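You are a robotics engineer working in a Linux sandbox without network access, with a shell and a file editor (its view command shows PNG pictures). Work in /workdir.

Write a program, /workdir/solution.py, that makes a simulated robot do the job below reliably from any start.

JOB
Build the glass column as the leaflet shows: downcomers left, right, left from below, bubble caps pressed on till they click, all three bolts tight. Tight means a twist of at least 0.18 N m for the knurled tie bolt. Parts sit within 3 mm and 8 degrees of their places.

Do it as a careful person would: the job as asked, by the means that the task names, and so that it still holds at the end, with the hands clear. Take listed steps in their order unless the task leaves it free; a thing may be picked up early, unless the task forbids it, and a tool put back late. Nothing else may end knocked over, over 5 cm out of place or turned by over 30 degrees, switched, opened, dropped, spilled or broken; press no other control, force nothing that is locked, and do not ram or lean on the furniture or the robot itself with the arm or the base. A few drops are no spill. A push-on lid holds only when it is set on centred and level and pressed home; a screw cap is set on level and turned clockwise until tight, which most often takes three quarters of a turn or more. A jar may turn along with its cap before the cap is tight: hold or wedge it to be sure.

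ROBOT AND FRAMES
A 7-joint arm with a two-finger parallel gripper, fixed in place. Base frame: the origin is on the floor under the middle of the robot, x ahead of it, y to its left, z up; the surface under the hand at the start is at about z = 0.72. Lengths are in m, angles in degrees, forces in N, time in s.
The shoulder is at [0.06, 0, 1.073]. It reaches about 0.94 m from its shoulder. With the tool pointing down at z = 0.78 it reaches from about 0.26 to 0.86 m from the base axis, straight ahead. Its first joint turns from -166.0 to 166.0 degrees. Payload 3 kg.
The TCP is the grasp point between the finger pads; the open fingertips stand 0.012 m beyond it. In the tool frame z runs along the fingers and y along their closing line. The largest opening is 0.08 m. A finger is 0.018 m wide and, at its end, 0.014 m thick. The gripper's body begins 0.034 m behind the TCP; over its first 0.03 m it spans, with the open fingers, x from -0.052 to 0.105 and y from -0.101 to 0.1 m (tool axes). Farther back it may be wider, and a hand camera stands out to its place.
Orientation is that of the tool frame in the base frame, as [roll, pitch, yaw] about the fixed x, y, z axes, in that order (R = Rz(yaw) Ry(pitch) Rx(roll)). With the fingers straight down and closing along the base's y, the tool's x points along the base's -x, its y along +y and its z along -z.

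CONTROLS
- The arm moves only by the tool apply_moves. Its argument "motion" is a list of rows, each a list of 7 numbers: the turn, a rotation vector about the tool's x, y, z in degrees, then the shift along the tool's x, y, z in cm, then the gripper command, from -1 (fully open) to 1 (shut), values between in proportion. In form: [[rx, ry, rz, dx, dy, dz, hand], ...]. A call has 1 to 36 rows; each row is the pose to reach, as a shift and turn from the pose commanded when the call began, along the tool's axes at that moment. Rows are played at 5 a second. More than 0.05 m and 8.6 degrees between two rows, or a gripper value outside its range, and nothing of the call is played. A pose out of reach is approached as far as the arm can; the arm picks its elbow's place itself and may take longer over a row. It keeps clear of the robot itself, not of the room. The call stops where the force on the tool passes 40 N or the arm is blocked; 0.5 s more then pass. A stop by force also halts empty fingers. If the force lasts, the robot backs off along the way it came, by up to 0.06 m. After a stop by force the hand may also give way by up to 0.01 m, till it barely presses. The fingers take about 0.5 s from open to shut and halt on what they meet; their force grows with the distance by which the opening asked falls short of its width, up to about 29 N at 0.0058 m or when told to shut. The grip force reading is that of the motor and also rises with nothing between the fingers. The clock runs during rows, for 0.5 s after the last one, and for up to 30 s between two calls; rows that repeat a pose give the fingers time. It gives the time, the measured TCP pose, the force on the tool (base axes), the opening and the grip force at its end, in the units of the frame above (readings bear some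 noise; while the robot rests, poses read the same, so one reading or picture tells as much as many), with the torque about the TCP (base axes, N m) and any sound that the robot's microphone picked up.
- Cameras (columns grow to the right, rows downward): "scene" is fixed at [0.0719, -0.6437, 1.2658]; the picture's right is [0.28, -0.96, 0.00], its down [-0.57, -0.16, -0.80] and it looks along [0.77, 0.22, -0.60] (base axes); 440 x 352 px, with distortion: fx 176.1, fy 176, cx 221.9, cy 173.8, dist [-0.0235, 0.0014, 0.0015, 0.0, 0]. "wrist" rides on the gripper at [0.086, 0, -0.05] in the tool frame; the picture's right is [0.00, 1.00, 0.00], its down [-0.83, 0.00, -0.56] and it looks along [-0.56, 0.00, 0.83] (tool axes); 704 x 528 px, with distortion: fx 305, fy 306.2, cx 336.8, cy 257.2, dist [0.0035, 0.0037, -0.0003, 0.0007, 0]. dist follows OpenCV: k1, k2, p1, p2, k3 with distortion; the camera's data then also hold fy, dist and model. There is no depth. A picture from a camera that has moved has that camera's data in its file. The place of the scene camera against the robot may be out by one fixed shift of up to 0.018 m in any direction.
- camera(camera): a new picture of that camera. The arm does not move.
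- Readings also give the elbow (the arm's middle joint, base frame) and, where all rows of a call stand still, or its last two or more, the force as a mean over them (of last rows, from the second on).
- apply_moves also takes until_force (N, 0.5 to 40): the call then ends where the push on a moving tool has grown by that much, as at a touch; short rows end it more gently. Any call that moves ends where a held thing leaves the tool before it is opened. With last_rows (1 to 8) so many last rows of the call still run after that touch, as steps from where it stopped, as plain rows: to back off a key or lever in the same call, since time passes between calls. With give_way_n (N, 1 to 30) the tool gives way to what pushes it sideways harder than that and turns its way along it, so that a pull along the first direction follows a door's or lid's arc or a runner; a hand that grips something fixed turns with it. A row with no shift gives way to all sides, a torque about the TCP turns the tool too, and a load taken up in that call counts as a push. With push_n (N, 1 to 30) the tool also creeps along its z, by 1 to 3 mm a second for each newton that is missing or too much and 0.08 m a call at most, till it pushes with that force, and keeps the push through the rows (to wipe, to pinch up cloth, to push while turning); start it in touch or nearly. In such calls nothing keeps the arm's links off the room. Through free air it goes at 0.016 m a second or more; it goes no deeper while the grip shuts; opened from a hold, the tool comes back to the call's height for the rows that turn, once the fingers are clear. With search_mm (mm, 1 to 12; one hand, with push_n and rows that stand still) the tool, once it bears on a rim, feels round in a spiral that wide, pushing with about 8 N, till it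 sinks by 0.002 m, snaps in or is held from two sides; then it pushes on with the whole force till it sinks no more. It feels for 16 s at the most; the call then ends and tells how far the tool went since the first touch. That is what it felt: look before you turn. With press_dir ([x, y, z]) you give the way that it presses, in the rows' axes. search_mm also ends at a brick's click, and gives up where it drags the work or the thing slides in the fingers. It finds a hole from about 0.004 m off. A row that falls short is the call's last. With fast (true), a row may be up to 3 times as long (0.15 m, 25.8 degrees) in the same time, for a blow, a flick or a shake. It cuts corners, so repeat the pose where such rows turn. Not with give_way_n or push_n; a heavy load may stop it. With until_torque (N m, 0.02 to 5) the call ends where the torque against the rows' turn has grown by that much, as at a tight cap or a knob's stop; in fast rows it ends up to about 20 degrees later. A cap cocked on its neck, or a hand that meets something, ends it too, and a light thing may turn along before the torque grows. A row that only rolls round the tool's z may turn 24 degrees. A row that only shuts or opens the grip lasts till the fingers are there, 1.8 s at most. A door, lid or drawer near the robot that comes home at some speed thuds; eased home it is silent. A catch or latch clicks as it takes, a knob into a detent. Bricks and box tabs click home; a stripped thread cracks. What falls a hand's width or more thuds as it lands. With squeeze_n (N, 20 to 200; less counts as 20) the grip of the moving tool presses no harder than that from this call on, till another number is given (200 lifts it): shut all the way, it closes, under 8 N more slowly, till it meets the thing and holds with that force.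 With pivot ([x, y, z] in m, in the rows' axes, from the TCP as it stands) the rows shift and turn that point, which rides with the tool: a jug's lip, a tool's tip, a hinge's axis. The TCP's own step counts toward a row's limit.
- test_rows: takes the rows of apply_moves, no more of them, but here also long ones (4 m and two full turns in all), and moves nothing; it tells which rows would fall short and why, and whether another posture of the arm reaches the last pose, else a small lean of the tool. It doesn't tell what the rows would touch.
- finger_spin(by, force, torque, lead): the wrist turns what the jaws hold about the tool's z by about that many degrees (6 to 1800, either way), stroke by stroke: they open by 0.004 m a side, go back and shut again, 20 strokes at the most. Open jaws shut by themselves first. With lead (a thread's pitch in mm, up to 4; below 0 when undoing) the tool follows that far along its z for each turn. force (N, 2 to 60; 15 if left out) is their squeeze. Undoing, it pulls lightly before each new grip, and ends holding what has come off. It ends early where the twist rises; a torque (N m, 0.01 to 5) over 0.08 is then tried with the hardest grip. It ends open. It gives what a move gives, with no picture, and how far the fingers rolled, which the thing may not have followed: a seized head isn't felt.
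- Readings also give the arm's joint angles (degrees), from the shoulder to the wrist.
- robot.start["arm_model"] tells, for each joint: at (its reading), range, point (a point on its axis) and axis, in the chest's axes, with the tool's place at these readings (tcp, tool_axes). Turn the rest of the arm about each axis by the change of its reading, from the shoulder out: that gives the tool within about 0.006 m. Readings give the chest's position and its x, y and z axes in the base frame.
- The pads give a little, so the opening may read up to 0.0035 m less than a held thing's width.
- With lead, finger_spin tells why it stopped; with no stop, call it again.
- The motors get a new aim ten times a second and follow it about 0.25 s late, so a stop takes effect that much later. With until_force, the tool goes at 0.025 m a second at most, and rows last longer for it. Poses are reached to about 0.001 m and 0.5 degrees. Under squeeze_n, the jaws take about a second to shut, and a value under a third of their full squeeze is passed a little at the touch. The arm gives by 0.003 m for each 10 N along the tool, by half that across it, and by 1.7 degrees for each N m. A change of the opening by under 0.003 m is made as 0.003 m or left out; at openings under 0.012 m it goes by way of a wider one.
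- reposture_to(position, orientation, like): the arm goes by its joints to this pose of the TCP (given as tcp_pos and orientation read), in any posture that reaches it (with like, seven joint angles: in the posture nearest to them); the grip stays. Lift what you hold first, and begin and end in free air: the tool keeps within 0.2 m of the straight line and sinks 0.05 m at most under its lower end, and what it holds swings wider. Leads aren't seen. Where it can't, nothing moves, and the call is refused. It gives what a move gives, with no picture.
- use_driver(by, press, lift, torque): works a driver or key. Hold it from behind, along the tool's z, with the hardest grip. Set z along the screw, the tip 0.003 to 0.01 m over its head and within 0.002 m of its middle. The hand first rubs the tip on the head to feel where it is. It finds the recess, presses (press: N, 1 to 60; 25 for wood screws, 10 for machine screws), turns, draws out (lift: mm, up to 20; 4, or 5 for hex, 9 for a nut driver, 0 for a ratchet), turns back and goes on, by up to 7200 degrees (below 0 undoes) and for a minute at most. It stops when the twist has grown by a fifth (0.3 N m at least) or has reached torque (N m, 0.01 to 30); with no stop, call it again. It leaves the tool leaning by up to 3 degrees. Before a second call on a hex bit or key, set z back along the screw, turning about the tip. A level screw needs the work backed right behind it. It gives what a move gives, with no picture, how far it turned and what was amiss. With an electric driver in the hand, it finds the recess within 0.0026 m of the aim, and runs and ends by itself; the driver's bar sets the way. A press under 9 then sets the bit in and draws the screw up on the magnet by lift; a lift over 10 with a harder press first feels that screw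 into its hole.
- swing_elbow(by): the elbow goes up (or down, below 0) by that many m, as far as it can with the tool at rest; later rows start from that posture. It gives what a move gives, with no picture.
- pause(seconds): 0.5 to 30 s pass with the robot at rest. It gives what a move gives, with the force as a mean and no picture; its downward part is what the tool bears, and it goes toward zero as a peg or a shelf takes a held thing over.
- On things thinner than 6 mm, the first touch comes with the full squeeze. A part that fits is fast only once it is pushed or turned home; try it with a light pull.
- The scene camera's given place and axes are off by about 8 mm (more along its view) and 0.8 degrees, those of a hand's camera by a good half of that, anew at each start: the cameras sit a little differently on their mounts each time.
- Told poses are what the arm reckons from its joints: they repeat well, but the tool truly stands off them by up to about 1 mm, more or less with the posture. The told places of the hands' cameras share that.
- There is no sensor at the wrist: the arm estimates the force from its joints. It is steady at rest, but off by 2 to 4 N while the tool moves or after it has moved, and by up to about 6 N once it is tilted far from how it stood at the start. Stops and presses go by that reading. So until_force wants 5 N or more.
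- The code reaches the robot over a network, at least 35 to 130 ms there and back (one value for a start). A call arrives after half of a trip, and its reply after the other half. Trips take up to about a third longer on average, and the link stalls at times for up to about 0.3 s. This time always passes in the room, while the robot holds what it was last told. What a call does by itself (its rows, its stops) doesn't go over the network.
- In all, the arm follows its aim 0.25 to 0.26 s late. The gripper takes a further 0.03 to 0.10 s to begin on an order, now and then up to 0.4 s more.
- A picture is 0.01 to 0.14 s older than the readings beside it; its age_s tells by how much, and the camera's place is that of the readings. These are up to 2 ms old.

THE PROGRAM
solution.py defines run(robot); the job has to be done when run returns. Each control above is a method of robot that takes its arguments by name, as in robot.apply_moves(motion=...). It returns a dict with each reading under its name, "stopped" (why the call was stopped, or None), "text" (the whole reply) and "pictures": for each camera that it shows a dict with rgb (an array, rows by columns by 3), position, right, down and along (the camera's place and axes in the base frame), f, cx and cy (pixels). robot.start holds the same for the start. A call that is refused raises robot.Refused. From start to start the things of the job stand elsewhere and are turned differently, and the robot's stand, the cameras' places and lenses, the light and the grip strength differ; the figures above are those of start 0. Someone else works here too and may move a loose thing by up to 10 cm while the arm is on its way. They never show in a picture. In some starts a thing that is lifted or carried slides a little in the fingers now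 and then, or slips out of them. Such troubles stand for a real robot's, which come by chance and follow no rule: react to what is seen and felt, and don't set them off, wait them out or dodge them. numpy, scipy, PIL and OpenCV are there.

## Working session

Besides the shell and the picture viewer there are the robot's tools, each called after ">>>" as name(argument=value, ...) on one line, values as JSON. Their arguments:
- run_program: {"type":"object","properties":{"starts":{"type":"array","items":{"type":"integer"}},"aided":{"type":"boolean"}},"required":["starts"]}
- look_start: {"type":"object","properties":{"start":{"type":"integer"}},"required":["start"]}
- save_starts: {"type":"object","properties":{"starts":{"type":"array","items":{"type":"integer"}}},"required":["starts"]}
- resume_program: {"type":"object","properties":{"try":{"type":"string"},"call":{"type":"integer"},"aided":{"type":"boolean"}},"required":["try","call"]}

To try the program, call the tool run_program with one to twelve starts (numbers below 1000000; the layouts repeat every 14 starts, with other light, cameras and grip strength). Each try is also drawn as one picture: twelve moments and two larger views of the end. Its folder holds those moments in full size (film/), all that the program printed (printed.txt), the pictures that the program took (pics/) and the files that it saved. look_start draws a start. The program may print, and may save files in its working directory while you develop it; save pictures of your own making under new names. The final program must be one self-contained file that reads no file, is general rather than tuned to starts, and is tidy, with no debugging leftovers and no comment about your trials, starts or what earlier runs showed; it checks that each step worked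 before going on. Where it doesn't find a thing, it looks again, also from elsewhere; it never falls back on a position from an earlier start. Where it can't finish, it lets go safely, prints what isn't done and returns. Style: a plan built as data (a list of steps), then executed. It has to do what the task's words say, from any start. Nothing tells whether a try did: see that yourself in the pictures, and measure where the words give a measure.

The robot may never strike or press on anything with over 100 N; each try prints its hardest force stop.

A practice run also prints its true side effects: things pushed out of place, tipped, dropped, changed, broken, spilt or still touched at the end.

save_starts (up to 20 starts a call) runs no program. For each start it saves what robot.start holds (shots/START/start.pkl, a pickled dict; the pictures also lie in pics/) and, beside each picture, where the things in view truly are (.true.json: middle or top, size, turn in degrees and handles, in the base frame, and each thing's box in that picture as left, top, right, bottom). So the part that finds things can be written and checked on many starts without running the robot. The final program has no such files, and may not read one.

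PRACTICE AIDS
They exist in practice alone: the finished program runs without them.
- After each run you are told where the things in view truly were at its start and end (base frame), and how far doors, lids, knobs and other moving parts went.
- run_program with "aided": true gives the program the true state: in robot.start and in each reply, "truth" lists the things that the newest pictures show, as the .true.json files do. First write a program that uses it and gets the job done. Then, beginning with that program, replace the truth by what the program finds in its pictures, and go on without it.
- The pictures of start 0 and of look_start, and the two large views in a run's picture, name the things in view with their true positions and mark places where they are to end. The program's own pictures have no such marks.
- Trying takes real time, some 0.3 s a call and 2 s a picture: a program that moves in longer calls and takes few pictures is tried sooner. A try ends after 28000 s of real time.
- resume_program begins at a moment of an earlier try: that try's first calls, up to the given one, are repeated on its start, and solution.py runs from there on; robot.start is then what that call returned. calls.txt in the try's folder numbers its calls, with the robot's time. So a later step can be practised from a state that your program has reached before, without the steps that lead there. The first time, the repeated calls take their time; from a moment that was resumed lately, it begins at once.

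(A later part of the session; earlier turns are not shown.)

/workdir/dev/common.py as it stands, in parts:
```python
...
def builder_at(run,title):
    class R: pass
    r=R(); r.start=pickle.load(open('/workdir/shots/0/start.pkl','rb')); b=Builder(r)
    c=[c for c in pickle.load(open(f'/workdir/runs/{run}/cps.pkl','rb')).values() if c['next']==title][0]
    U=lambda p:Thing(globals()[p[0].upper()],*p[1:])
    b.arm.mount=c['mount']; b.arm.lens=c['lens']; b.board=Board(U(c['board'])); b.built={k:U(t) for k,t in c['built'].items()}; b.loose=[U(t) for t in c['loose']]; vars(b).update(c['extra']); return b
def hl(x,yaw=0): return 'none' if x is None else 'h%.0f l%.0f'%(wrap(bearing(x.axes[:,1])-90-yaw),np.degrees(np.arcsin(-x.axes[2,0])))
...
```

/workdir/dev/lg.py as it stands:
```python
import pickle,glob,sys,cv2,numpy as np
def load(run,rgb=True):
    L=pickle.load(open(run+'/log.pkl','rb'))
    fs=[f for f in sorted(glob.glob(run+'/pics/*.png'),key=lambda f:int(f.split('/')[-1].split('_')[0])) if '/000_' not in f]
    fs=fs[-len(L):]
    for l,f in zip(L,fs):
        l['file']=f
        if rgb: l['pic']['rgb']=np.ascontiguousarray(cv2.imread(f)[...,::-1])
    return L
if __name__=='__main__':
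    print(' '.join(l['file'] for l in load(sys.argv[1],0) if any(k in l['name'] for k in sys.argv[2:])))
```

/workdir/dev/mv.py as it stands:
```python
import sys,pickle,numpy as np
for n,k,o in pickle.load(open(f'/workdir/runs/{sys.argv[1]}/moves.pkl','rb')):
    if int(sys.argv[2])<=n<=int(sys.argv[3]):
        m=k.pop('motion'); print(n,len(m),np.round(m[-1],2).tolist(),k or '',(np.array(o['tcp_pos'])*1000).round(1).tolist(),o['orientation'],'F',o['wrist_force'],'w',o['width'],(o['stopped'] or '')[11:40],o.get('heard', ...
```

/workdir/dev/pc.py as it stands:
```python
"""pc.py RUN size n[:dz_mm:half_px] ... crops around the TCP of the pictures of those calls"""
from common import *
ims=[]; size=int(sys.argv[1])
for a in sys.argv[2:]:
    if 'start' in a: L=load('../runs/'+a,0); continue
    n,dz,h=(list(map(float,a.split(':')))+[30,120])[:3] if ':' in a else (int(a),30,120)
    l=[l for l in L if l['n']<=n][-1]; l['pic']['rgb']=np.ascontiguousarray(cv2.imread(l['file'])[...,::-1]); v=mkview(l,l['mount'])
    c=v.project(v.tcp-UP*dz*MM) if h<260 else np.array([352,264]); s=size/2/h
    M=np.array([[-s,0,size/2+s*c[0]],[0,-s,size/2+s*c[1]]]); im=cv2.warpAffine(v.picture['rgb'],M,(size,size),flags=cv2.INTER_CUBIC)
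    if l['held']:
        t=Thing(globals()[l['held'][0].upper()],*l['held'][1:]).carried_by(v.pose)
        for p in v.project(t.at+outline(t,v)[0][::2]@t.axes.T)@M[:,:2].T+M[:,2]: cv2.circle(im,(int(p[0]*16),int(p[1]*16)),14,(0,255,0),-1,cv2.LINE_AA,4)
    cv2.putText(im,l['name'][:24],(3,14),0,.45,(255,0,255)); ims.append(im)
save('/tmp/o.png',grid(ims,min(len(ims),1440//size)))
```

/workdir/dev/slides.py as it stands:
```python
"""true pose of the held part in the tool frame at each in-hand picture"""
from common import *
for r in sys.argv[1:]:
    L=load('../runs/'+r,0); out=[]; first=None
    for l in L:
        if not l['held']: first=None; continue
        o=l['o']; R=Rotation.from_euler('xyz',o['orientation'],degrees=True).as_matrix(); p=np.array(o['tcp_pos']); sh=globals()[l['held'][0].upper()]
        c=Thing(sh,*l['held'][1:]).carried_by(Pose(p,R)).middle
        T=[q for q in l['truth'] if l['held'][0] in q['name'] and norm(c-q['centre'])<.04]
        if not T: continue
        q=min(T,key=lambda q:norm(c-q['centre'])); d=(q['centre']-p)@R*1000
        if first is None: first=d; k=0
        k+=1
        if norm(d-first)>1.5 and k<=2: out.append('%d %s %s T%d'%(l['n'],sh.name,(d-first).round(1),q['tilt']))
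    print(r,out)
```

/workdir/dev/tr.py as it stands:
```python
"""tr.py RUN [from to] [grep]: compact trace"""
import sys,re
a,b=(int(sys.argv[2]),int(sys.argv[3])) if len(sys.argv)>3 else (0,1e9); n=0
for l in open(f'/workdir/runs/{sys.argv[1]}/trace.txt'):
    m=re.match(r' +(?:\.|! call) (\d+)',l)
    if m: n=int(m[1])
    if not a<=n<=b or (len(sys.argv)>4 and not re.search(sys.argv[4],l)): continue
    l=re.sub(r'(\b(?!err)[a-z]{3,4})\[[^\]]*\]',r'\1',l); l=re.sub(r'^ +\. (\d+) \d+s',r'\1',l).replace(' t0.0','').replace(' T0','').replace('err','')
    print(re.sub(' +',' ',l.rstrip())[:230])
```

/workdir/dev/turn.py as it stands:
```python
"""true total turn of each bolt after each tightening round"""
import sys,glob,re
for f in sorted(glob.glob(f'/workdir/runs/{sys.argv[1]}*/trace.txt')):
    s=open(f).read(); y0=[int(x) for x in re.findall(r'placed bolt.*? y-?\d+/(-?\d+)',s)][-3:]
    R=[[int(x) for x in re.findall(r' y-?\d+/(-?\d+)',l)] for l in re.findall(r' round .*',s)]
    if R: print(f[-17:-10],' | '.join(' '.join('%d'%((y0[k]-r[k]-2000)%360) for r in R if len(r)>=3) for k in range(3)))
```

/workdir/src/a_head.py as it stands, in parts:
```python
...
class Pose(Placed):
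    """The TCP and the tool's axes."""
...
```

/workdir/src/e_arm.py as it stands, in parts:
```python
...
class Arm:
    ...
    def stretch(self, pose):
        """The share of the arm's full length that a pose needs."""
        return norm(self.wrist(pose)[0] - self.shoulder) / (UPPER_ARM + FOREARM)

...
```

>>> run_program(starts=[40,41,43,48,49,51,53,56,57,62,65,67], aided=true)

```text
start 40: the program ran to its end; ended at 1010 s after 653 calls; force stops 0; side effects: none; picture: runs/022_start40/film.png
truly, at the start (base frame, m): sight glass middle [0.765, 0.475, 0.749], turned -90.0 degrees; bubble plate middle [0.77, 0.28, 0.75], turned 90.0 degrees; brass downcomer middle [0.595, -0.04, 0.75], turned -90.0 degrees; sight glass middle [0.765, 0.38, 0.749], turned -90.0 degrees; bubble plate middle [0.68, 0.28, 0.75], turned -90.0 degrees; brass downcomer middle [0.595, -0.095, 0.75], turned -90.0 degrees; sight glass middle [0.68, 0.458, 0.749], turned -1.0 degrees; bubble plate middle [0.59, 0.28, 0.75], turned 90.0 degrees; brass downcomer middle [0.595, -0.15, 0.75], turned -90.0 degrees; sight glass middle [0.665, 0.38, 0.749], turned -90.0 degrees; three-lobed head flange middle [0.648, -0.235, 0.757], turned -90.0 degrees; dial thermometer middle [0.528, -0.127, 0.751], turned -59.0 degrees; bubble cap middle [0.623, -0.006, 0.741], turned 30.0 degrees; bubble cap middle [0.655, -0.095, 0.741], turned -90.0 degrees; bubble cap middle [0.672, -0.149, 0.741], turned -35.0 degrees; knurled tie bolt middle [0.77, -0.05, 0.821], turned -90.0 degrees
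truly, at the end (base frame, m): sight glass middle [0.641, 0.11, 0.88], turned -45.0 degrees; sight glass middle [0.641, 0.11, 0.806], turned -76.0 degrees; sight glass middle [0.642, 0.11, 0.843], turned -78.0 degrees; sight glass middle [0.641, 0.11, 0.769], turned -106.0 degrees; three-lobed head flange middle [0.654, 0.11, 0.91], turned -90.0 degrees; dial thermometer middle [0.641, 0.111, 0.927], turned -87.0 degrees; knurled tie bolt middle [0.692, 0.11, 0.828], turned -100.0 degrees; knurled tie bolt middle [0.614, 0.155, 0.828], turned -54.0 degrees; knurled tie bolt middle [0.614, 0.065, 0.828], turned -62.0 degrees; column foot middle [0.645, 0.11, 0.744], turned -90.0 degrees; column kit board middle [0.67, 0.11, 0.748], turned -90.0 degrees
the column is built

start 41: the program ran to its end; ended at 974 s after 634 calls; force stops 0; side effects: none; picture: runs/022_start41/film.png
truly, at the start (base frame, m): sight glass middle [0.912, -0.17, 0.749], turned -135.0 degrees; bubble plate middle [0.778, -0.311, 0.75], turned 45.0 degrees; brass downcomer middle [0.428, -0.414, 0.75], turned -135.0 degrees; sight glass middle [0.845, -0.237, 0.749], turned -135.0 degrees; bubble plate middle [0.714, -0.248, 0.75], turned -135.0 degrees; brass downcomer middle [0.389, -0.453, 0.75], turned -135.0 degrees; sight glass middle [0.821, -0.052, 0.749], turned -100.0 degrees; bubble plate middle [0.65, -0.184, 0.75], turned 45.0 degrees; brass downcomer middle [0.35, -0.492, 0.75], turned -135.0 degrees; sight glass middle [0.758, -0.144, 0.749], turned 100.0 degrees; three-lobed head flange middle [0.327, -0.589, 0.757], turned -135.0 degrees; dial thermometer middle [0.6, -0.511, 0.751], turned 44.0 degrees; bubble cap middle [0.471, -0.44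, 0.741], turned 33.0 degrees; bubble cap middle [0.431, -0.495, 0.741], turned -135.0 degrees; bubble cap middle [0.392, -0.534, 0.741], turned -135.0 degrees; knurled tie bolt middle [0.544, -0.545, 0.821], turned -135.0 degrees
truly, at the end (base frame, m): sight glass middle [0.567, -0.339, 0.88], turned 103.0 degrees; bubble plate middle [0.567, -0.339, 0.866], turned 43.0 degrees; sight glass middle [0.567, -0.34, 0.806], turned -105.0 degrees; sight glass middle [0.567, -0.339, 0.843], turned -146.0 degrees; bubble plate middle [0.567, -0.339, 0.829], turned -135.0 degrees; sight glass middle [0.566, -0.34, 0.769], turned 85.0 degrees; three-lobed head flange middle [0.575, -0.348, 0.91], turned -135.0 degrees; dial thermometer middle [0.567, -0.339, 0.927], turned -132.0 degrees; knurled tie bolt middle [0.602, -0.377, 0.828], turned -165.0 degrees; knurled tie bolt middle [0.579, -0.289, 0.828], turned -79.0 degrees; knurled tie bolt middle [0.515, -0.353, 0.828], turned -109.0 degrees; column foot middle [0.569, -0.343, 0.744], turned -135.0 degrees; column kit board middle [0.587, -0.361, 0.748], turned -135.0 degrees
the column is built

start 43: the program ran to its end; ended at 1139 s after 698 calls; force stops 0; side effects: none; picture: runs/022_start43/film.png
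truly, at the start (base frame, m): sight glass middle [0.769, 0.495, 0.749], turned 77.0 degrees; bubble plate middle [0.77, 0.28, 0.75], turned 90.0 degrees; brass downcomer middle [0.595, -0.04, 0.75], turned -90.0 degrees; sight glass middle [0.765, 0.38, 0.749], turned -90.0 degrees; bubble plate middle [0.68, 0.28, 0.75], turned -90.0 degrees; brass downcomer middle [0.595, -0.095, 0.75], turned -90.0 degrees; sight glass middle [0.654, 0.527, 0.749], turned 134.0 degrees; bubble plate middle [0.59, 0.28, 0.75], turned 90.0 degrees; brass downcomer middle [0.595, -0.15, 0.75], turned -90.0 degrees; sight glass middle [0.64, 0.424, 0.749], turned -154.0 degrees; three-lobed head flange middle [0.648, -0.235, 0.757], turned -90.0 degrees; dial thermometer middle [0.812, 0.043, 0.751], turned -88.0 degrees; bubble cap middle [0.749, -0.011, 0.741], turned -17.0 degrees; bubble cap middle [0.64, -0.094, 0.741], turned -168.0 degrees; bubble cap middle [0.738, -0.177, 0.741], turned -37.0 degrees; knurled tie bolt middle [0.77, -0.05, 0.821], turned -90.0 degrees
truly, at the end (base frame, m): sight glass middle [0.641, 0.11, 0.843], turned 121.0 degrees; bubble plate middle [0.641, 0.11, 0.866], turned 90.0 degrees; sight glass middle [0.641, 0.11, 0.769], turned -107.0 degrees; bubble plate middle [0.641, 0.11, 0.792], turned 88.0 degrees; sight glass middle [0.64, 0.111, 0.88], turned 163.0 degrees; bubble plate middle [0.641, 0.11, 0.829], turned -91.0 degrees; sight glass middle [0.641, 0.11, 0.806], turned -170.0 degrees; three-lobed head flange middle [0.653, 0.11, 0.91], turned -90.0 degrees; dial thermometer middle [0.64, 0.11, 0.927], turned -87.0 degrees; knurled tie bolt middle [0.692, 0.11, 0.828], turned -124.0 degrees; knurled tie bolt middle [0.614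, 0.155, 0.828], turned -100.0 degrees; knurled tie bolt middle [0.614, 0.065, 0.828], turned -160.0 degrees; column foot middle [0.645, 0.11, 0.744], turned -90.0 degrees; column kit board middle [0.67, 0.11, 0.748], turned -90.0 degrees
   ! call 205 None {'out of reach, approached as far as the arm can': 'row 3 (row 3: the arm is stretched; short by 0.001 m and 5.0 degrees)'} [0.7663, 0.4925, 
  the arm did not get where it should: out of reach, approached as far as the arm can
the column is built

start 48: the program ran to its end; ended at 987 s after 643 calls; force stops 0; side effects: none; picture: runs/022_start48/film.png
truly, at the start (base frame, m): sight glass middle [0.806, -0.276, 0.749], turned -135.0 degrees; bubble plate middle [0.672, -0.417, 0.75], turned 45.0 degrees; brass downcomer middle [0.322, -0.52, 0.75], turned -135.0 degrees; sight glass middle [0.748, -0.359, 0.749], turned -137.0 degrees; bubble plate middle [0.608, -0.354, 0.75], turned -135.0 degrees; sight glass middle [0.733, -0.172, 0.749], turned 176.0 degrees; bubble plate middle [0.544, -0.29, 0.75], turned 45.0 degrees; sight glass middle [0.642, -0.256, 0.749], turned 108.0 degrees; three-lobed head flange middle [0.221, -0.695, 0.757], turned -135.0 degrees; dial thermometer middle [0.504, -0.609, 0.751], turned 27.0 degrees; bubble cap middle [0.424, -0.585, 0.741], turned 85.0 degrees; bubble cap middle [0.325, -0.601, 0.741], turned -135.0 degrees; bubble cap middle [0.282, -0.622, 0.741], turned -78.0 degrees; knurled tie bolt middle [0.438, -0.651, 0.821], turned -135.0 degrees; knurled tie bolt middle [0.378, -0.711, 0.821], turned -135.0 degrees; knurled tie bolt middle [0.318, -0.771, 0.821], turned -135.0 degrees
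truly, at the end (base frame, m): sight glass middle [0.46, -0.446, 0.843], turned -90.0 degrees; sight glass middle [0.46, -0.446, 0.806], turned 178.0 degrees; bubble plate middle [0.46, -0.446, 0.792], turned 45.0 degrees; bubble plate middle [0.46, -0.446, 0.829], turned -135.0 degrees; sight glass middle [0.459, -0.446, 0.769], turned 93.0 degrees; three-lobed head flange middle [0.469, -0.454, 0.91], turned -135.0 degrees; dial thermometer middle [0.46, -0.445, 0.927], turned -132.0 degrees; knurled tie bolt middle [0.496, -0.482, 0.828], turned -147.0 degrees; knurled tie bolt middle [0.473, -0.395, 0.828], turned -89.0 degrees; knurled tie bolt middle [0.409, -0.459, 0.828], turned -69.0 degrees; column foot middle [0.463, -0.449, 0.744], turned -135.0 degrees; column kit board middle [0.481, -0.467, 0.748], turned -135.0 degrees
the column is built

start 49: the program ran to its end; ended at 1232 s after 788 calls; force stops 0; side effects: none; picture: runs/022_start49/film.png
truly, at the start (base frame, m): sight glass middle [0.753, 0.518, 0.749], turned 17.0 degrees; bubble plate middle [0.77, 0.28, 0.75], turned 90.0 degrees; brass downcomer middle [0.595, -0.04, 0.75], turned -90.0 degrees; sight glass middle [0.776, 0.373, 0.749], turned 28.0 degrees; bubble plate middle [0.68, 0.28, 0.75], turned -90.0 degrees; brass downcomer middle [0.595, -0.095, 0.75], turned -90.0 degrees; sight glass middle [0.631, 0.49, 0.749], turned -16.0 degrees; bubble plate middle [0.59, 0.28, 0.75], turned 90.0 degrees; brass downcomer middle [0.595, -0.15, 0.75], turned -90.0 degrees; sight glass middle [0.674, 0.386, 0.749], turned -36.0 degrees; three-lobed head flange middle [0.648, -0.235, 0.757], turned -90.0 degrees; dial thermometer middle [0.802, 0.113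, 0.752], turned -3.0 degrees; bubble cap middle [0.626, -0.055, 0.741], turned -92.0 degrees; bubble cap middle [0.655, -0.095, 0.741], turned -90.0 degrees; bubble cap middle [0.655, -0.15, 0.741], turned -90.0 degrees; knurled tie bolt middle [0.77, -0.05, 0.821], turned -90.0 degrees
truly, at the end (base frame, m): sight glass middle [0.64, 0.11, 0.806], turned 59.0 degrees; sight glass middle [0.64, 0.109, 0.843], turned -34.0 degrees; sight glass middle [0.64, 0.11, 0.769], turned -51.0 degrees; three-lobed head flange middle [0.653, 0.11, 0.91], turned -90.0 degrees; dial thermometer middle [0.64, 0.11, 0.927], turned -88.0 degrees; knurled tie bolt middle [0.692, 0.11, 0.828], turned -120.0 degrees; knurled tie bolt middle [0.614, 0.155, 0.828], turned -34.0 degrees; knurled tie bolt middle [0.614, 0.065, 0.828], turned -69.0 degrees; column foot middle [0.645, 0.11, 0.744], turned -90.0 degrees; column kit board middle [0.67, 0.11, 0.748], turned -90.0 degrees; column leaflet middle [0.945, 0.39, 0.853], turned -90.0 degrees
  the glass is no longer where it was
   ! call 247 stopped in row 4: the held thing left the tool; the commanded pose is now the measured one {} [0.7698, 0.2804, 0.8998] [-2.3, 0.9, 2.9] 0.0
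  the arm did not get where it should: stopped in row 4: the held thing left the tool; the commanded pose is now the measured one
  the plate is not to be seen in its place
   ! call 286 stopped in row 3: the held thing left the tool; the commanded pose is now the measured one {} [0.7789, 0.286, 0.8986] [-1.6, 1.1, 1.0] 0.0
  the arm did not get where it should: stopped in row 3: the held thing left the tool; the commanded pose is now the measured one
  the plate is not to be seen in its place
  the plate does not sit as it should
the column is built

start 51: the program ran to its end; ended at 1021 s after 667 calls; force stops 0; side effects: none; picture: runs/022_start51/film.png
truly, at the start (base frame, m): sight glass middle [0.872, -0.262, 0.746], turned 35.0 degrees; bubble plate middle [0.672, -0.417, 0.75], turned 45.0 degrees; brass downcomer middle [0.364, -0.501, 0.748], turned 169.0 degrees; sight glass middle [0.739, -0.343, 0.749], turned -135.0 degrees; bubble plate middle [0.608, -0.354, 0.75], turned -135.0 degrees; brass downcomer middle [0.283, -0.559, 0.75], turned -135.0 degrees; sight glass middle [0.752, -0.161, 0.749], turned -76.0 degrees; bubble plate middle [0.544, -0.29, 0.75], turned 45.0 degrees; brass downcomer middle [0.244, -0.598, 0.75], turned -135.0 degrees; sight glass middle [0.668, -0.272, 0.749], turned -135.0 degrees; three-lobed head flange middle [0.221, -0.695, 0.757], turned -135.0 degrees; dial thermometer middle [0.575, -0.576, 0.751], turned 156.0 degrees; bubble cap middle [0.364, -0.562, 0.741], turned -135.0 degrees; bubble cap middle [0.325, -0.601, 0.741], turned -135.0 degrees; bubble cap middle [0.286, -0.64, 0.741], turned -135.0 degrees; knurled tie bolt middle [0.438, -0.651, 0.821], turned -135.0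 degrees
truly, at the end (base frame, m): sight glass middle [0.46, -0.446, 0.806], turned -164.0 degrees; bubble plate middle [0.459, -0.446, 0.792], turned 47.0 degrees; sight glass middle [0.459, -0.446, 0.843], turned -122.0 degrees; bubble plate middle [0.46, -0.446, 0.829], turned -135.0 degrees; sight glass middle [0.46, -0.446, 0.769], turned -150.0 degrees; three-lobed head flange middle [0.469, -0.455, 0.91], turned -135.0 degrees; dial thermometer middle [0.46, -0.445, 0.927], turned -132.0 degrees; knurled tie bolt middle [0.496, -0.482, 0.828], turned -156.0 degrees; knurled tie bolt middle [0.473, -0.395, 0.828], turned -82.0 degrees; knurled tie bolt middle [0.409, -0.459, 0.828], turned -102.0 degrees; column foot middle [0.463, -0.449, 0.744], turned -135.0 degrees; column kit board middle [0.481, -0.467, 0.748], turned -135.0 degrees
   ! call 359 stopped in row 6: the held thing left the tool; the commanded pose is now the measured one {} [0.3171, -0.7696, 0.9626] [0.4, -0.1, -1.9] 0.0
  the arm did not get where it should: stopped in row 6: the held thing left the tool; the commanded pose is now the measured one
the column is built

start 53: the program ran to its end; ended at 1155 s after 745 calls; force stops 0; side effects: none; picture: runs/022_start53/film.png
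truly, at the start (base frame, m): sight glass middle [0.782, 0.511, 0.749], turned -42.0 degrees; bubble plate middle [0.77, 0.28, 0.75], turned 90.0 degrees; brass downcomer middle [0.595, -0.04, 0.75], turned -90.0 degrees; sight glass middle [0.796, 0.367, 0.749], turned -172.0 degrees; bubble plate middle [0.68, 0.28, 0.75], turned -90.0 degrees; brass downcomer middle [0.595, -0.095, 0.75], turned -90.0 degrees; sight glass middle [0.658, 0.526, 0.749], turned 176.0 degrees; bubble plate middle [0.59, 0.28, 0.75], turned 90.0 degrees; brass downcomer middle [0.595, -0.15, 0.75], turned -90.0 degrees; sight glass middle [0.684, 0.364, 0.749], turned 11.0 degrees; three-lobed head flange middle [0.648, -0.235, 0.757], turned -90.0 degrees; dial thermometer middle [0.5, -0.062, 0.736], turned 95.0 degrees; bubble cap middle [0.637, -0.015, 0.741], turned -13.0 degrees; bubble cap middle [0.655, -0.095, 0.741], turned -90.0 degrees; bubble cap middle [0.655, -0.15, 0.741], turned -90.0 degrees; knurled tie bolt middle [0.77, -0.05, 0.821], turned -90.0 degrees
truly, at the end (base frame, m): sight glass middle [0.641, 0.11, 0.88], turned -162.0 degrees; bubble plate middle [0.642, 0.11, 0.866], turned 89.0 degrees; sight glass middle [0.64, 0.11, 0.806], turned -128.0 degrees; bubble plate middle [0.64, 0.11, 0.792], turned 89.0 degrees; sight glass middle [0.641, 0.11, 0.843], turned -151.0 degrees; bubble plate middle [0.641, 0.11, 0.829], turned -87.0 degrees; sight glass middle [0.64, 0.11, 0.769], turned -5.0 degrees; three-lobed head flange middle [0.653, 0.11, 0.91], turned -90.0 degrees; dial thermometer middle [0.641, 0.11, 0.927], turned -87.0 degrees; knurled tie bolt middle [0.692, 0.11, 0.828], turned -109.0 degrees; knurled tie bolt middle [0.614, 0.155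, 0.828], turned -54.0 degrees; knurled tie bolt middle [0.614, 0.065, 0.828], turned -63.0 degrees; column foot middle [0.645, 0.11, 0.744], turned -90.0 degrees; column kit board middle [0.67, 0.11, 0.748], turned -90.0 degrees
   ! call 657 stopped in row 4: the held thing left the tool; the commanded pose is now the measured one {} [0.4872, -0.0665, 0.7725] [0.7, 1.8, 1.1] 0.0
  the arm did not get where it should: stopped in row 4: the held thing left the tool; the commanded pose is now the measured one
  the thermometer does not sit as it should
the column is built

start 56: the program ran to its end; ended at 1044 s after 681 calls; force stops 0; side effects: none; picture: runs/022_start56/film.png
truly, at the start (base frame, m): sight glass middle [0.933, -0.145, 0.749], turned -14.0 degrees; bubble plate middle [0.778, -0.311, 0.75], turned 45.0 degrees; brass downcomer middle [0.444, -0.414, 0.748], turned -86.0 degrees; sight glass middle [0.845, -0.237, 0.749], turned -135.0 degrees; bubble plate middle [0.714, -0.247, 0.75], turned -135.0 degrees; sight glass middle [0.841, -0.054, 0.749], turned -159.0 degrees; bubble plate middle [0.651, -0.184, 0.75], turned 45.0 degrees; sight glass middle [0.765, -0.115, 0.749], turned -105.0 degrees; three-lobed head flange middle [0.327, -0.589, 0.757], turned -135.0 degrees; dial thermometer middle [0.348, -0.358, 0.736], turned 160.0 degrees; bubble cap middle [0.51, -0.47, 0.741], turned -129.0 degrees; bubble cap middle [0.431, -0.495, 0.741], turned -135.0 degrees; bubble cap middle [0.413, -0.611, 0.741], turned 65.0 degrees; knurled tie bolt middle [0.545, -0.544, 0.821], turned -135.0 degrees; knurled tie bolt middle [0.484, -0.605, 0.821], turned -135.0 degrees; knurled tie bolt middle [0.424, -0.665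, 0.821], turned -135.0 degrees
truly, at the end (base frame, m): sight glass middle [0.566, -0.339, 0.769], turned -150.0 degrees; bubble plate middle [0.566, -0.339, 0.792], turned 45.0 degrees; sight glass middle [0.564, -0.34, 0.843], turned 156.0 degrees; bubble plate middle [0.565, -0.34, 0.829], turned -135.0 degrees; sight glass middle [0.565, -0.34, 0.806], turned -135.0 degrees; three-lobed head flange middle [0.574, -0.349, 0.91], turned -135.0 degrees; dial thermometer middle [0.566, -0.34, 0.927], turned -132.0 degrees; knurled tie bolt middle [0.602, -0.376, 0.828], turned -162.0 degrees; knurled tie bolt middle [0.579, -0.289, 0.828], turned -84.0 degrees; knurled tie bolt middle [0.515, -0.353, 0.828], turned -114.0 degrees; column foot middle [0.569, -0.343, 0.744], turned -135.0 degrees; column kit board middle [0.587, -0.361, 0.748], turned -135.0 degrees; column leaflet middle [0.952, -0.382, 0.853], turned -136.0 degrees
  the thermometer does not sit as it should
the column is built

start 57: the program ran to its end; ended at 1046 s after 652 calls; force stops 0; side effects: none; picture: runs/022_start57/film.png
truly, at the start (base frame, m): sight glass middle [0.769, 0.495, 0.749], turned 77.0 degrees; bubble plate middle [0.77, 0.28, 0.75], turned 90.0 degrees; brass downcomer middle [0.595, -0.04, 0.75], turned -90.0 degrees; sight glass middle [0.765, 0.38, 0.749], turned -90.0 degrees; bubble plate middle [0.68, 0.28, 0.75], turned -90.0 degrees; brass downcomer middle [0.595, -0.095, 0.75], turned -90.0 degrees; sight glass middle [0.654, 0.527, 0.749], turned 134.0 degrees; bubble plate middle [0.59, 0.28, 0.75], turned 90.0 degrees; brass downcomer middle [0.595, -0.15, 0.75], turned -90.0 degrees; sight glass middle [0.64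, 0.424, 0.749], turned -154.0 degrees; three-lobed head flange middle [0.648, -0.235, 0.757], turned -90.0 degrees; dial thermometer middle [0.812, 0.043, 0.751], turned -88.0 degrees; bubble cap middle [0.749, -0.011, 0.741], turned -17.0 degrees; bubble cap middle [0.64, -0.094, 0.741], turned -168.0 degrees; bubble cap middle [0.738, -0.177, 0.741], turned -37.0 degrees; knurled tie bolt middle [0.77, -0.05, 0.821], turned -90.0 degrees
truly, at the end (base frame, m): sight glass middle [0.64, 0.11, 0.843], turned 123.0 degrees; sight glass middle [0.64, 0.11, 0.806], turned -76.0 degrees; bubble plate middle [0.639, 0.11, 0.792], turned 89.0 degrees; bubble plate middle [0.64, 0.11, 0.829], turned -90.0 degrees; sight glass middle [0.64, 0.109, 0.769], turned -169.0 degrees; three-lobed head flange middle [0.653, 0.11, 0.91], turned -90.0 degrees; dial thermometer middle [0.64, 0.11, 0.927], turned -87.0 degrees; knurled tie bolt middle [0.692, 0.11, 0.828], turned -95.0 degrees; knurled tie bolt middle [0.614, 0.155, 0.828], turned -27.0 degrees; knurled tie bolt middle [0.614, 0.065, 0.828], turned -82.0 degrees; column foot middle [0.645, 0.11, 0.744], turned -90.0 degrees; column kit board middle [0.67, 0.11, 0.748], turned -90.0 degrees
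  the glass is no longer where it was
the column is built

start 62: the program ran to its end; ended at 957 s after 623 calls; force stops 0; side effects: none; picture: runs/022_start62/film.png
truly, at the start (base frame, m): sight glass middle [0.806, -0.276, 0.749], turned -135.0 degrees; bubble plate middle [0.672, -0.417, 0.75], turned 45.0 degrees; brass downcomer middle [0.322, -0.52, 0.75], turned -135.0 degrees; sight glass middle [0.748, -0.359, 0.749], turned -137.0 degrees; bubble plate middle [0.608, -0.354, 0.75], turned -135.0 degrees; brass downcomer middle [0.283, -0.559, 0.75], turned -135.0 degrees; sight glass middle [0.733, -0.172, 0.749], turned 176.0 degrees; bubble plate middle [0.544, -0.29, 0.75], turned 45.0 degrees; brass downcomer middle [0.244, -0.598, 0.75], turned -135.0 degrees; sight glass middle [0.642, -0.256, 0.749], turned 108.0 degrees; three-lobed head flange middle [0.221, -0.695, 0.757], turned -135.0 degrees; dial thermometer middle [0.504, -0.609, 0.751], turned 27.0 degrees; bubble cap middle [0.424, -0.585, 0.741], turned 85.0 degrees; bubble cap middle [0.325, -0.601, 0.741], turned -135.0 degrees; bubble cap middle [0.282, -0.622, 0.741], turned -78.0 degrees; knurled tie bolt middle [0.438, -0.651, 0.821], turned -135.0 degrees
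truly, at the end (base frame, m): sight glass middle [0.46, -0.447, 0.843], turned -91.0 degrees; sight glass middle [0.459, -0.447, 0.806], turned 178.0 degrees; sight glass middle [0.46, -0.446, 0.769], turned 93.0 degrees; three-lobed head flange middle [0.469, -0.456, 0.91], turned -135.0 degrees; dial thermometer middle [0.46, -0.447, 0.927], turned -132.0 degrees; knurled tie bolt middle [0.496, -0.483, 0.828], turned -167.0 degrees; knurled tie bolt middle [0.409, -0.459, 0.828], turned -99.0 degrees; column foot middle [0.463, -0.449, 0.744], turned -135.0 degrees; column kit board middle [0.481, -0.467, 0.748], turned -135.0 degrees
the column is built

start 65: the program ran to its end; ended at 1041 s after 654 calls; force stops 0; side effects: none; picture: runs/022_start65/film.png
truly, at the start (base frame, m): sight glass middle [0.872, -0.262, 0.746], turned 35.0 degrees; bubble plate middle [0.672, -0.417, 0.75], turned 45.0 degrees; brass downcomer middle [0.364, -0.501, 0.748], turned 170.0 degrees; sight glass middle [0.739, -0.343, 0.749], turned -135.0 degrees; bubble plate middle [0.608, -0.354, 0.75], turned -135.0 degrees; brass downcomer middle [0.283, -0.559, 0.75], turned -135.0 degrees; sight glass middle [0.752, -0.161, 0.749], turned -76.0 degrees; bubble plate middle [0.544, -0.29, 0.75], turned 45.0 degrees; brass downcomer middle [0.244, -0.598, 0.75], turned -135.0 degrees; sight glass middle [0.668, -0.272, 0.749], turned -135.0 degrees; three-lobed head flange middle [0.221, -0.695, 0.757], turned -135.0 degrees; dial thermometer middle [0.576, -0.576, 0.751], turned 156.0 degrees; bubble cap middle [0.364, -0.562, 0.741], turned -135.0 degrees; bubble cap middle [0.325, -0.601, 0.741], turned -135.0 degrees; bubble cap middle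 [0.286, -0.64, 0.741], turned -135.0 degrees; knurled tie bolt middle [0.438, -0.651, 0.821], turned -135.0 degrees
truly, at the end (base frame, m): three-lobed head flange middle [0.469, -0.455, 0.91], turned -135.0 degrees; dial thermometer middle [0.46, -0.446, 0.927], turned -132.0 degrees; knurled tie bolt middle [0.496, -0.482, 0.828], turned -179.0 degrees; knurled tie bolt middle [0.473, -0.395, 0.828], turned -62.0 degrees; knurled tie bolt middle [0.409, -0.459, 0.828], turned -96.0 degrees; column foot middle [0.463, -0.449, 0.744], turned -135.0 degrees; column kit board middle [0.481, -0.467, 0.748], turned -135.0 degrees
the column is built

start 67: the program ran to its end; ended at 1077 s after 702 calls; force stops 0; side effects: none; picture: runs/022_start67/film.png
truly, at the start (base frame, m): sight glass middle [0.782, 0.511, 0.749], turned -42.0 degrees; bubble plate middle [0.77, 0.28, 0.75], turned 90.0 degrees; brass downcomer middle [0.595, -0.04, 0.75], turned -90.0 degrees; sight glass middle [0.796, 0.367, 0.749], turned -172.0 degrees; bubble plate middle [0.68, 0.28, 0.75], turned -90.0 degrees; brass downcomer middle [0.595, -0.095, 0.75], turned -90.0 degrees; sight glass middle [0.658, 0.526, 0.749], turned 176.0 degrees; bubble plate middle [0.59, 0.28, 0.75], turned 90.0 degrees; brass downcomer middle [0.595, -0.15, 0.75], turned -90.0 degrees; sight glass middle [0.684, 0.364, 0.749], turned 11.0 degrees; three-lobed head flange middle [0.648, -0.235, 0.757], turned -90.0 degrees; dial thermometer middle [0.5, -0.062, 0.736], turned 95.0 degrees; bubble cap middle [0.637, -0.015, 0.741], turned -13.0 degrees; bubble cap middle [0.655, -0.095, 0.741], turned -90.0 degrees; bubble cap middle [0.655, -0.15, 0.741], turned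 -90.0 degrees; knurled tie bolt middle [0.77, -0.05, 0.821], turned -90.0 degrees
truly, at the end (base frame, m): sight glass middle [0.64, 0.109, 0.88], turned -161.0 degrees; sight glass middle [0.64, 0.11, 0.769], turned 173.0 degrees; bubble plate middle [0.64, 0.11, 0.792], turned 89.0 degrees; sight glass middle [0.641, 0.108, 0.843], turned -155.0 degrees; bubble plate middle [0.641, 0.109, 0.829], turned -89.0 degrees; sight glass middle [0.641, 0.109, 0.806], turned -1.0 degrees; three-lobed head flange middle [0.654, 0.11, 0.91], turned -90.0 degrees; dial thermometer middle [0.641, 0.109, 0.927], turned -87.0 degrees; knurled tie bolt middle [0.692, 0.11, 0.828], turned -123.0 degrees; knurled tie bolt middle [0.614, 0.155, 0.828], turned -22.0 degrees; knurled tie bolt middle [0.614, 0.065, 0.828], turned -66.0 degrees; column foot middle [0.645, 0.11, 0.744], turned -90.0 degrees; column kit board middle [0.67, 0.11, 0.748], turned -90.0 degrees
  the glass is no longer where it was
  the thermometer does not sit as it should
the column is built
```

```bash
cd /workdir/dev; cp -r ../src /tmp/src_022; python tr.py 022_start49 238 350 | grep -v survey | cut -c1-150; python mv.py 022_start49 243 247;python mv.py 022_start49 282 286; python slides.py 022_start{40,41,43,48,49,51,53,56,57,62,65,67}; python turn.py 022
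```

```text
241 examined plat s76 [0.1,0.1,-0.4] y90/90;
241 way 0.09 h45 l0 h45 l-0
246 in hand plat s82 t0.1 [0.3,-0.3,0.1] y90/90; plat s84 t0.1 [0.4,-0.3,-0.2] y90/90;
 ! call 247 stopped in row 4: the held thing left the tool; the commanded pose is now the measured one {} [0.7698, 0.2804, 0.8998] [-2.3, 0.9, 2.9] 0.
 the arm did not get where it should: stopped in row 4: the held thing left the tool; the commanded pose is now the measured one
253 placed plat s26 t3.2 [1.5,-0.4,21.4] y-106/-90; [ 2.01 0.02 -15.93] 163.62
 the plate is not to be seen in its place
fit plate 3
276 foot foot s85; [ 0.16 -0.23 0. ] -0.02
276 way 1.62 h36 l-3 h35 l10
280 examined plat s72 t12.5 [0.2,-0.3,-0.1] T12 y91/91;
280 way 1.57 h32 l-2 h32 l10
285 in hand plat s81 t12.6 [0.2,-0.1,-0.3] T12 y91/91; plat s80 t12.6 [0.3,-0.0,-0.6] T12 y91/91;
 ! call 286 stopped in row 3: the held thing left the tool; the commanded pose is now the measured one {} [0.7789, 0.286, 0.8986] [-1.6, 1.1, 1.0] 0.0
 the arm did not get where it should: stopped in row 3: the held thing left the tool; the commanded pose is now the measured one
292 placed plat s28 t3.2 [1.3,-0.2,21.2] y-105/-90; [ 1.83 0.02 -16.1 ] 164.55
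 the plate is not to be seen in its place
fit plate 3
315 foot foot s87 [0.0,-0.3,0.5] y0/-90; [ 0.03 -0.3 0. ] 0.03
315 way 1.24 h23 l5 h30 l5
319 examined plat s50 t13.2 [0.3,0.5,-0.5] T16 y89/81;
319 way 3.58 h38 l2 h40 l15
324 in hand plat s62 t13.0 [0.5,-0.5,0.0] T16 y89/81; plat s54 t13.0 [0.6,-0.4,-0.6] T16 y89/81;
326 in hand plat s65 t0.4 [0.7,0.1,0.7] T4 y90/82; plat s58 t0.4 [0.7,0.1,0.3] T4 y90/82;
328 lined up [0.18 0.04 4.77]
329 lowered [ 0.66 -0.26 -0.12] [-0.1 -1. 2. ]
334 placed plat s79 [-0.1,-0.3,-0.2] y82/83; [ 0.91 -0.29 -0.57] -8.14
 the plate does not sit as it should
fit plate 3
243 8 [0.0, 0.0, 0.0, 0.0, 0.0, 3.0, 0.45] {'until_force': 8} [770.3, 280.1, 765.3] [-179.9, 0.1, -134.9] F [-0.5, 1.6, -1.6] w 0.0219  
244 2 [0.0, 0.0, 0.0, 0.0, 0.0, 0.0, 1.0]  [770.3, 280.0, 765.2] [-179.9, 0.1, -134.9] F [0.4, 2.2, -0.3] w 0.0111  
245 4 [0.0, 0.0, 0.0, -0.0, -0.0, -2.5, 1.0]  [770.1, 280.0, 790.5] [-179.9, 0.1, -134.9] F [-1.2, 1.3, -1.3] w 0.0111  
247 11 [-0.03, 0.03, 0.12, 21.21, -2.77, -11.19, 1.0]  [769.8, 280.4, 899.8] [180.0, -0.1, -134.9] F [-2.3, 0.9, 2.9] w 0.0 row 4: the held thing left th 
282 8 [0.0, 0.0, 0.0, -0.13, 0.0, 3.0, 0.45] {'until_force': 8} [779.3, 286.2, 770.4] [179.9, -2.6, -147.5] F [-2.9, 2.2, 2.0] w 0.0219  
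283 2 [0.0, 0.0, 0.0, 0.0, 0.0, 0.0, 1.0]  [779.3, 286.2, 770.4] [-180.0, -2.6, -147.5] F [-2.8, 2.0, 2.0] w 0.0109  
284 4 [0.0, 0.0, 0.0, 0.11, -0.0, -2.5, 1.0]  [779.1, 286.6, 795.9] [179.9, -2.6, -147.5] F [-2.1, 1.3, 0.1] w 0.0109  
286 11 [0.05, -12.53, 0.34, 21.78, -7.39, -9.95, 1.0]  [778.9, 286.0, 898.6] [179.9, -2.6, -147.5] F [-1.6, 1.1, 1.0] w 0.0 row 3: the held thing left th 
022_start40 []
022_start41 []
022_start43 ['293 cap [ 1.   1.3 -0.1] T0']
022_start48 ['66 plate [2.1 0.4 1.1] T0', '104 cap [-0.6 -1.2 -0.6] T0', '208 glass [-0.9 -1.3 -0.1] T0', '635 thermometer [ 0.7  2.2 -0.1] T0']
022_start49 []
022_start51 ['67 plate [-0.8  0.3  4. ] T0', '223 plate [-0.7  0.6  4.6] T0', '282 glass [ 1.4 -1.1  1.6] T1', '395 bolt [0.3 0.1 4.1] T0']
022_start53 []
022_start56 []
022_start57 []
022_start62 ['146 plate [ 1.6  0.6 -0.3] T0']
022_start65 ['65 plate [-1.5  0.7 -1.1] T0']
022_start67 []
start40 125 170 174 169 169 | 127 165 164 183 184 | 124 162 162 162 162
start41 125 170 174 174 174 | 98 139 143 167 164 | 124 148 168 165 164
start43 123 155 170 178 192 194 | 123 155 170 178 192 194 | 123 155 170 178 192 194
start48 124 149 161 163 | 121 163 177 177 | 125 152 153 158
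start49 125 159 171 175 176 | 125 158 163 163 164 | 123 141 166 168 170
start51 125 169 169 164 164 | 126 165 173 181 182 | 172 216 216 211 211
start53 124 169 170 173 181 181 | 124 141 152 167 169 169 | 125 141 148 156 160 162
start56 124 156 162 173 174 | 124 134 162 166 169 | 123 166 168 168 170
start57 121 161 163 165 | 125 154 157 157 | 125 154 156 167
start62 121 155 177 177 | 125 148 163 170 | 124 136 158 169
start65 123 167 183 184 185 | 100 138 141 148 163 | 123 136 151 157 164
start67 125 163 182 182 183 | 123 136 155 157 167 | 124 146 158 161 166
```

```bash
cd /workdir/dev; cat slides.py; for a in "022_start51 62 70" "022_start51 218 226" "022_start51 390 398" "019_start28 305 313" "019_start30 63 70" "019_start38 216 224" "022_start48 61 68" "019_start31 61 68"; do python tr.py $a 'in hand' | cut -c1-120; done; python mv.py 022_start51 357 360; python pc.py 360 022_start49 246:10:120 280:35:120 319:35:120 022_start48 63:10:120
```

```text
"""true pose of the held part in the tool frame at each in-hand picture"""
from common import *
for r in sys.argv[1:]:
    L=load('../runs/'+r,0); out=[]; first=None
    for l in L:
        if not l['held']: first=None; continue
        o=l['o']; R=Rotation.from_euler('xyz',o['orientation'],degrees=True).as_matrix(); p=np.array(o['tcp_pos']); sh=globals()[l['held'][0].upper()]
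        c=Thing(sh,*l['held'][1:]).carried_by(Pose(p,R)).middle
        T=[q for q in l['truth'] if l['held'][0] in q['name'] and norm(c-q['centre'])<.04]
        if not T: continue
        q=min(T,key=lambda q:norm(c-q['centre'])); d=(q['centre']-p)@R*1000
        if first is None: first=d; k=0
        k+=1
        if norm(d-first)>1.5 and k<=2: out.append('%d %s %s T%d'%(l['n'],sh.name,(d-first).round(1),q['tilt']))
    print(r,out)
64 in hand plat s84 t0.1 [0.3,-0.0,-0.1] T1 y-135/-135; plat s83 t0.1 [0.4,0.0,-0.3] T1 y-135/-135;
67 in hand plat s24 t0.1 [0.5,-0.4,3.8] y45/45; plat s65 t0.1 [0.3,-0.4,0.2] y45/45;
221 in hand plat s84 t0.1 [0.3,0.6,0.3] y45/45; plat s85 t0.1 [0.4,0.6,0.1] y45/45;
223 in hand plat s27 t0.1 [-0.4,-0.1,4.5] y45/45; plat s83 t0.1 [-0.3,-0.0,0.0] y45/45;
393 in hand bolt s48 t1.4 [1.0,-0.5,0.0] T1 y0/-135; bolt s55 t1.4 [1.0,-0.5,-0.8] T1 y0/-135;
395 in hand bolt s7 t0.4 [0.5,-0.2,4.1] y30/-105; bolt s71 t0.4 [0.5,-0.2,0.5] y30/-105;
308 in hand flan s93 t0.1 [-6.1,23.0,0.0] y75/-135; flan s91 t0.1 [-6.0,22.9,-0.1] y75/-135;
310 in hand flan s44 t0.3 [-6.4,22.3,4.6] y75/-135; flan s80 t0.3 [-6.3,22.2,-0.3] y75/-135;
65 in hand plat s84 t0.3 [-0.4,0.1,0.6] y-135/-135; plat s83 t0.3 [-0.3,0.1,0.4] y-135/-135;
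68 in hand plat s25 t0.1 [0.4,0.1,3.9] y45/45; plat s81 t0.1 [0.4,0.1,0.3] y45/45;
219 in hand plat s82 t0.1 [0.3,0.2,-0.9] y90/90; plat s83 t0.1 [0.3,0.2,-1.2] y90/90;
221 in hand plat s26 t0.1 [-0.5,0.1,4.4] T1 y90/90; plat s79 t0.1 [-0.5,0.0,-0.6] T1 y90/90;
63 in hand plat s83 t0.1 [-0.1,-0.2,-0.8] y-135/-135; plat s84 t0.1 [-0.0,-0.2,-1.0] y-135/-135;
66 in hand plat s67 t0.1 [0.1,0.4,0.5] y45/46; plat s67 t0.1 [0.0,0.4,0.3] y45/46;
63 in hand plat s82 t0.2 [-0.9,-0.1,0.0] y-90/-90; plat s83 t0.2 [-1.0,-0.1,-0.2] y-90/-90;
66 in hand plat s75 t0.4 [-0.6,0.0,0.4] y90/92; plat s76 t0.4 [-0.5,-0.0,0.1] y90/92;
357 8 [0.0, 0.0, 0.0, 0.52, 0.0, 2.95, 0.1] {'until_force': 8} [318.2, -769.8, 913.3] [-180.0, 10.0, 135.0] F [0.1, 1.8, -2.0] w 0.0359  
358 2 [0.0, 0.0, 0.0, 0.0, 0.0, 0.0, 1.0]  [318.2, -769.8, 913.3] [-180.0, 10.0, 135.0] F [0.1, 1.7, -1.9] w 0.025  
359 6 [0.0, 0.0, 0.0, -0.87, -0.0, -4.92, 1.0]  [317.1, -769.6, 962.6] [-180.0, 10.0, 135.0] F [0.4, -0.1, -1.9] w 0.0 row 6: the held thing left th 
360 2 [0.0, 0.0, 0.0, 0.0, 0.0, 0.0, 0.1]  [317.2, -769.7, 962.7] [-180.0, 10.0, 135.0] F [0.5, 0.7, -1.6] w 0.0359  
```

View /tmp/o.png

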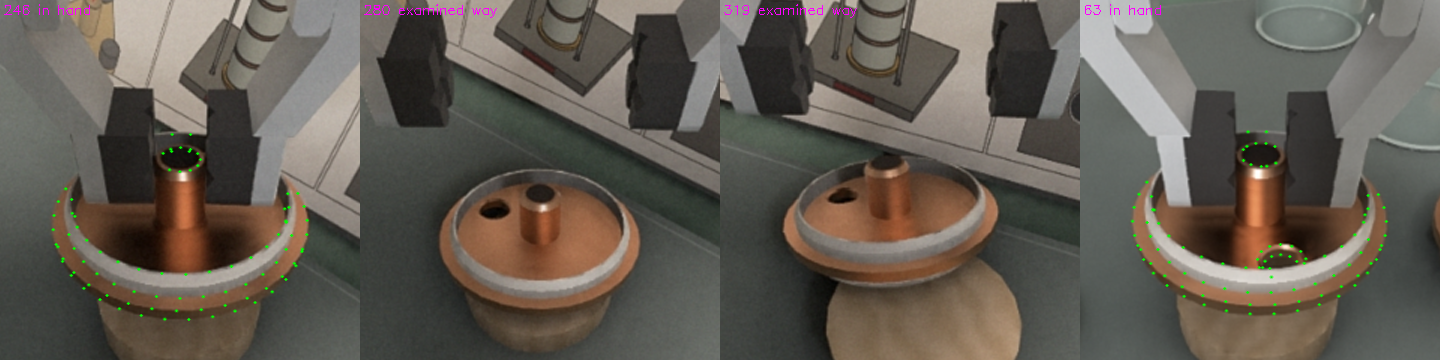

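```bash
cd /workdir/dev; python tr.py 022_start43 203 235 'way|exam|call' | cut -c1-250; python mv.py 022_start43 205 205 j;  python mv.py 022_start43 229 236 j; python - <<E
from common import *
b=builder_at('022_start43','fit glass 3')
for n,k,o in pickle.load(open('/workdir/runs/022_start43/moves.pkl','rb')):
    if n in (200,201,202,203,204,205,229,231,233,234):
        p=Pose(np.array(o['tcp_pos']),Rotation.from_euler('xyz',o['orientation'],degrees=True).as_matrix()); print(n,round(b.arm.stretch(p),4),o['joint angles'], hl(p),p.at*1000)
        if n==205: print(np.round(k['motion'],2))
E
python st.py 022 'placed|run down|pressed|touched|flange'
```

```text
204 examined glas s83 [0.0,0.2,0.0];
204 way 5.21 h-165 l-30 h105 l-30
 ! call 205 None {'out of reach, approached as far as the arm can': 'row 3 (row 3: the arm is stretched; short by 0.001 m and 5.0 degrees)'} [0.7663, 0.4925, 0.797] [1.0, -1.7, 0.5] 0.0698
227 way 4.99 h30 l25 h75 l25
231 examined glas s81 [-0.3,0.0,0.3];
231 way 5.04 h30 l25 h75 l25
205 19 [-3.14, 19.78, -144.42, -0.0, 0.16, 0.0, -0.75]  [766.3, 492.5, 797.0] [-179.7, 19.2, -132.4] F [1.0, -1.7, 0.5] w 0.0698   [31.6, 84.2, 9.3, 26.8, -5.4, 50.6, -13.8] [0.328, 0.18, 1.0241]
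230 3 [-0.01, -0.09, -0.03, 0.82, -6.01, 1.82, -0.75]  [766.8, 493.1, 797.5] [179.8, 25.1, -150.1] F [0.4, -0.3, -0.9] w 0.0698   [33.4, 73.4, 3.2, 49.2, -8.1, 32.7, 9.5] [0.3302, 0.183, 1.0849]
232 4 [0.04, 0.03, -0.03, 0.21, 0.08, 0.49, -0.75]  [766.5, 494.3, 792.5] [179.8, 25.1, -150.1] F [0.8, 0.0, -1.6] w 0.0698   [33.5, 74.4, 3.1, 47.9, -8.1, 32.8, 9.6] [0.3299, 0.184, 1.0781]
233 8 [0.0, 0.0, 0.0, 1.27, -0.0, 2.72, -0.75] {'until_force': 8} [766.6, 493.8, 762.6] [179.8, 25.1, -150.1] F [1.0, -1.5, 0.0] w 0.0698   [33.7, 80.0, 3.0, 42.0, -8.0, 33.1, 9.3] [0.328, 0.184, 1.0468]
234 2 [0.0, 0.0, 0.0, 0.0, 0.0, 0.0, 1.0]  [766.4, 494.1, 762.5] [179.8, 25.1, -150.1] F [1.4, -1.8, 0.2] w 0.0598   [33.7, 80.0, 3.0, 42.0, -8.0, 33.1, 9.4] [0.328, 0.184, 1.0468]
235 4 [0.0, 0.0, 0.0, -1.06, 0.0, -2.27, 1.0]  [766.4, 494.2, 787.0] [179.8, 25.1, -150.1] F [0.8, -0.9, 0.4] w 0.0598   [33.6, 75.3, 3.1, 47.2, -8.1, 32.7, 9.6] [0.33, 0.1839, 1.0739]
200 0.7005 [-6.5, 23.0, 17.5, 118.1, -10.6, 40.3, -72.2] h90 l-0 [641.4 109.1 885.6]
201 0.9885 [38.9, 74.2, 0.8, 44.3, -7.5, 37.0, 14.0] h30 l25 [737.2 545.2 816.7]
203 0.9814 [33.9, 73.4, 2.1, 48.9, -6.8, 32.9, 9.1] h30 l25 [767.3 492.6 797.5]
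205 1.0 [31.6, 84.2, 9.3, 26.8, -5.4, 50.6, -13.8] h48 l19 [766.3 492.5 797. ]
[[  -3.02    2.5    -6.87   -0.      0.01    0.     -0.75]
 [  -5.74    4.98  -13.86   -0.      0.02    0.     -0.75]
 [  -8.16    7.41  -20.99   -0.      0.02    0.     -0.75]
 [ -10.27    9.78  -28.23   -0.      0.03    0.     -0.75]
 [ -12.07   12.07  -35.58   -0.      0.04    0.     -0.75]
 [ -13.56   14.24  -43.04   -0.      0.05    0.     -0.75]
 [ -14.74   16.28  -50.59   -0.      0.06    0.     -0.75]
 [ -15.59   18.15  -58.23   -0.      0.07    0.     -0.75]
 [ -16.13   19.85  -65.95   -0.      0.07    0.     -0.75]
 [ -16.34   21.33  -73.74   -0.      0.08    0.     -0.75]
 [ -16.22   22.57  -81.59   -0.      0.09    0.     -0.75]
 [ -15.76   23.54  -89.47   -0.      0.1     0.     -0.75]
 [ -14.98   24.21  -97.39   -0.      0.11    0.     -0.75]
 [ -13.85   24.54 -105.33   -0.      0.11    0.     -0.75]
 [ -12.39   24.5  -113.25   -0.      0.12    0.     -0.75]
 [ -10.59   24.05 -121.15   -0.      0.13    0.     -0.75]
 [  -8.44   23.14 -129.     -0.      0.14    0.     -0.75]
 [  -5.96   21.73 -136.77   -0.      0.15    0.     -0.75]
 [  -3.14   19.78 -144.42   -0.      0.16    0.     -0.75]]
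233 0.991 [33.7, 80.0, 3.0, 42.0, -8.0, 33.1, 9.3] h30 l25 [766.6 493.8 762.6]
234 0.9911 [33.7, 80.0, 3.0, 42.0, -8.0, 33.1, 9.4] h30 l25 [766.4 494.1 762.5]
examined flange 12 min [84] med [88.] max [91]
flange 12 min [56.  0.] med [59.  0.] max [63.  0.]
in hand flange 24 min [80] med [93.] max [97]
lowered flange 12 min [-0.9 -0.8 -0.3] med [ 0.4 -0.   0. ] max [0.7 0.8 0.8]
placed bolt 36 min [65.  -0.6 -0.5 -1.1] med [77.  -0.  -0.1 -0.6] max [84.   0.4  0.4 -0.1]
placed downcomer 36 min [75.  -0.4 -0.8 -0.9] med [84.   0.2  0.1  0.1] max [99.   0.7  0.9  0.8]
placed flange 12 min [83.  -0.9 -0.7 -0.4] med [88.5  0.3 -0.  -0.1] max [92.   0.8  0.9  0.4]
placed glass 48 min [61.  -1.  -1.7 -0.3] med [76.   0.1 -0.2  0.3] max [94.   1.   0.5  1.4]
placed plate 39 min [ 26.   -0.8  -1.1 -16.1] med [73.   0.4 -0.1 -0.5] max [82.   2.   0.8  0.3]
placed thermometer 15 min [77.  -0.4 -0.4 -1. ] med [89.   0.  -0.  -0.8] max [98.   0.5  0.6 -0.5]
pressed False 51 min [0.1 6.6] med [ 1.  12.1] max [ 2.1 17.9]
pressed True 78 min [-0.7  6.1] med [ 1.1 12.9] max [ 2.1 19.5]
run down 36 min [55.  -0.6 -0.4 -5.2] med [73.   0.   0.2 -2.2] max [84.   0.7  0.8  1.4]
touched False 15 min [0.4 2.8] med [1.2 5.1] max [2.2 6.9]
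touched True 21 min [ 0.7 -1.1] med [1.4 4.1] max [2.2 7.6]
```

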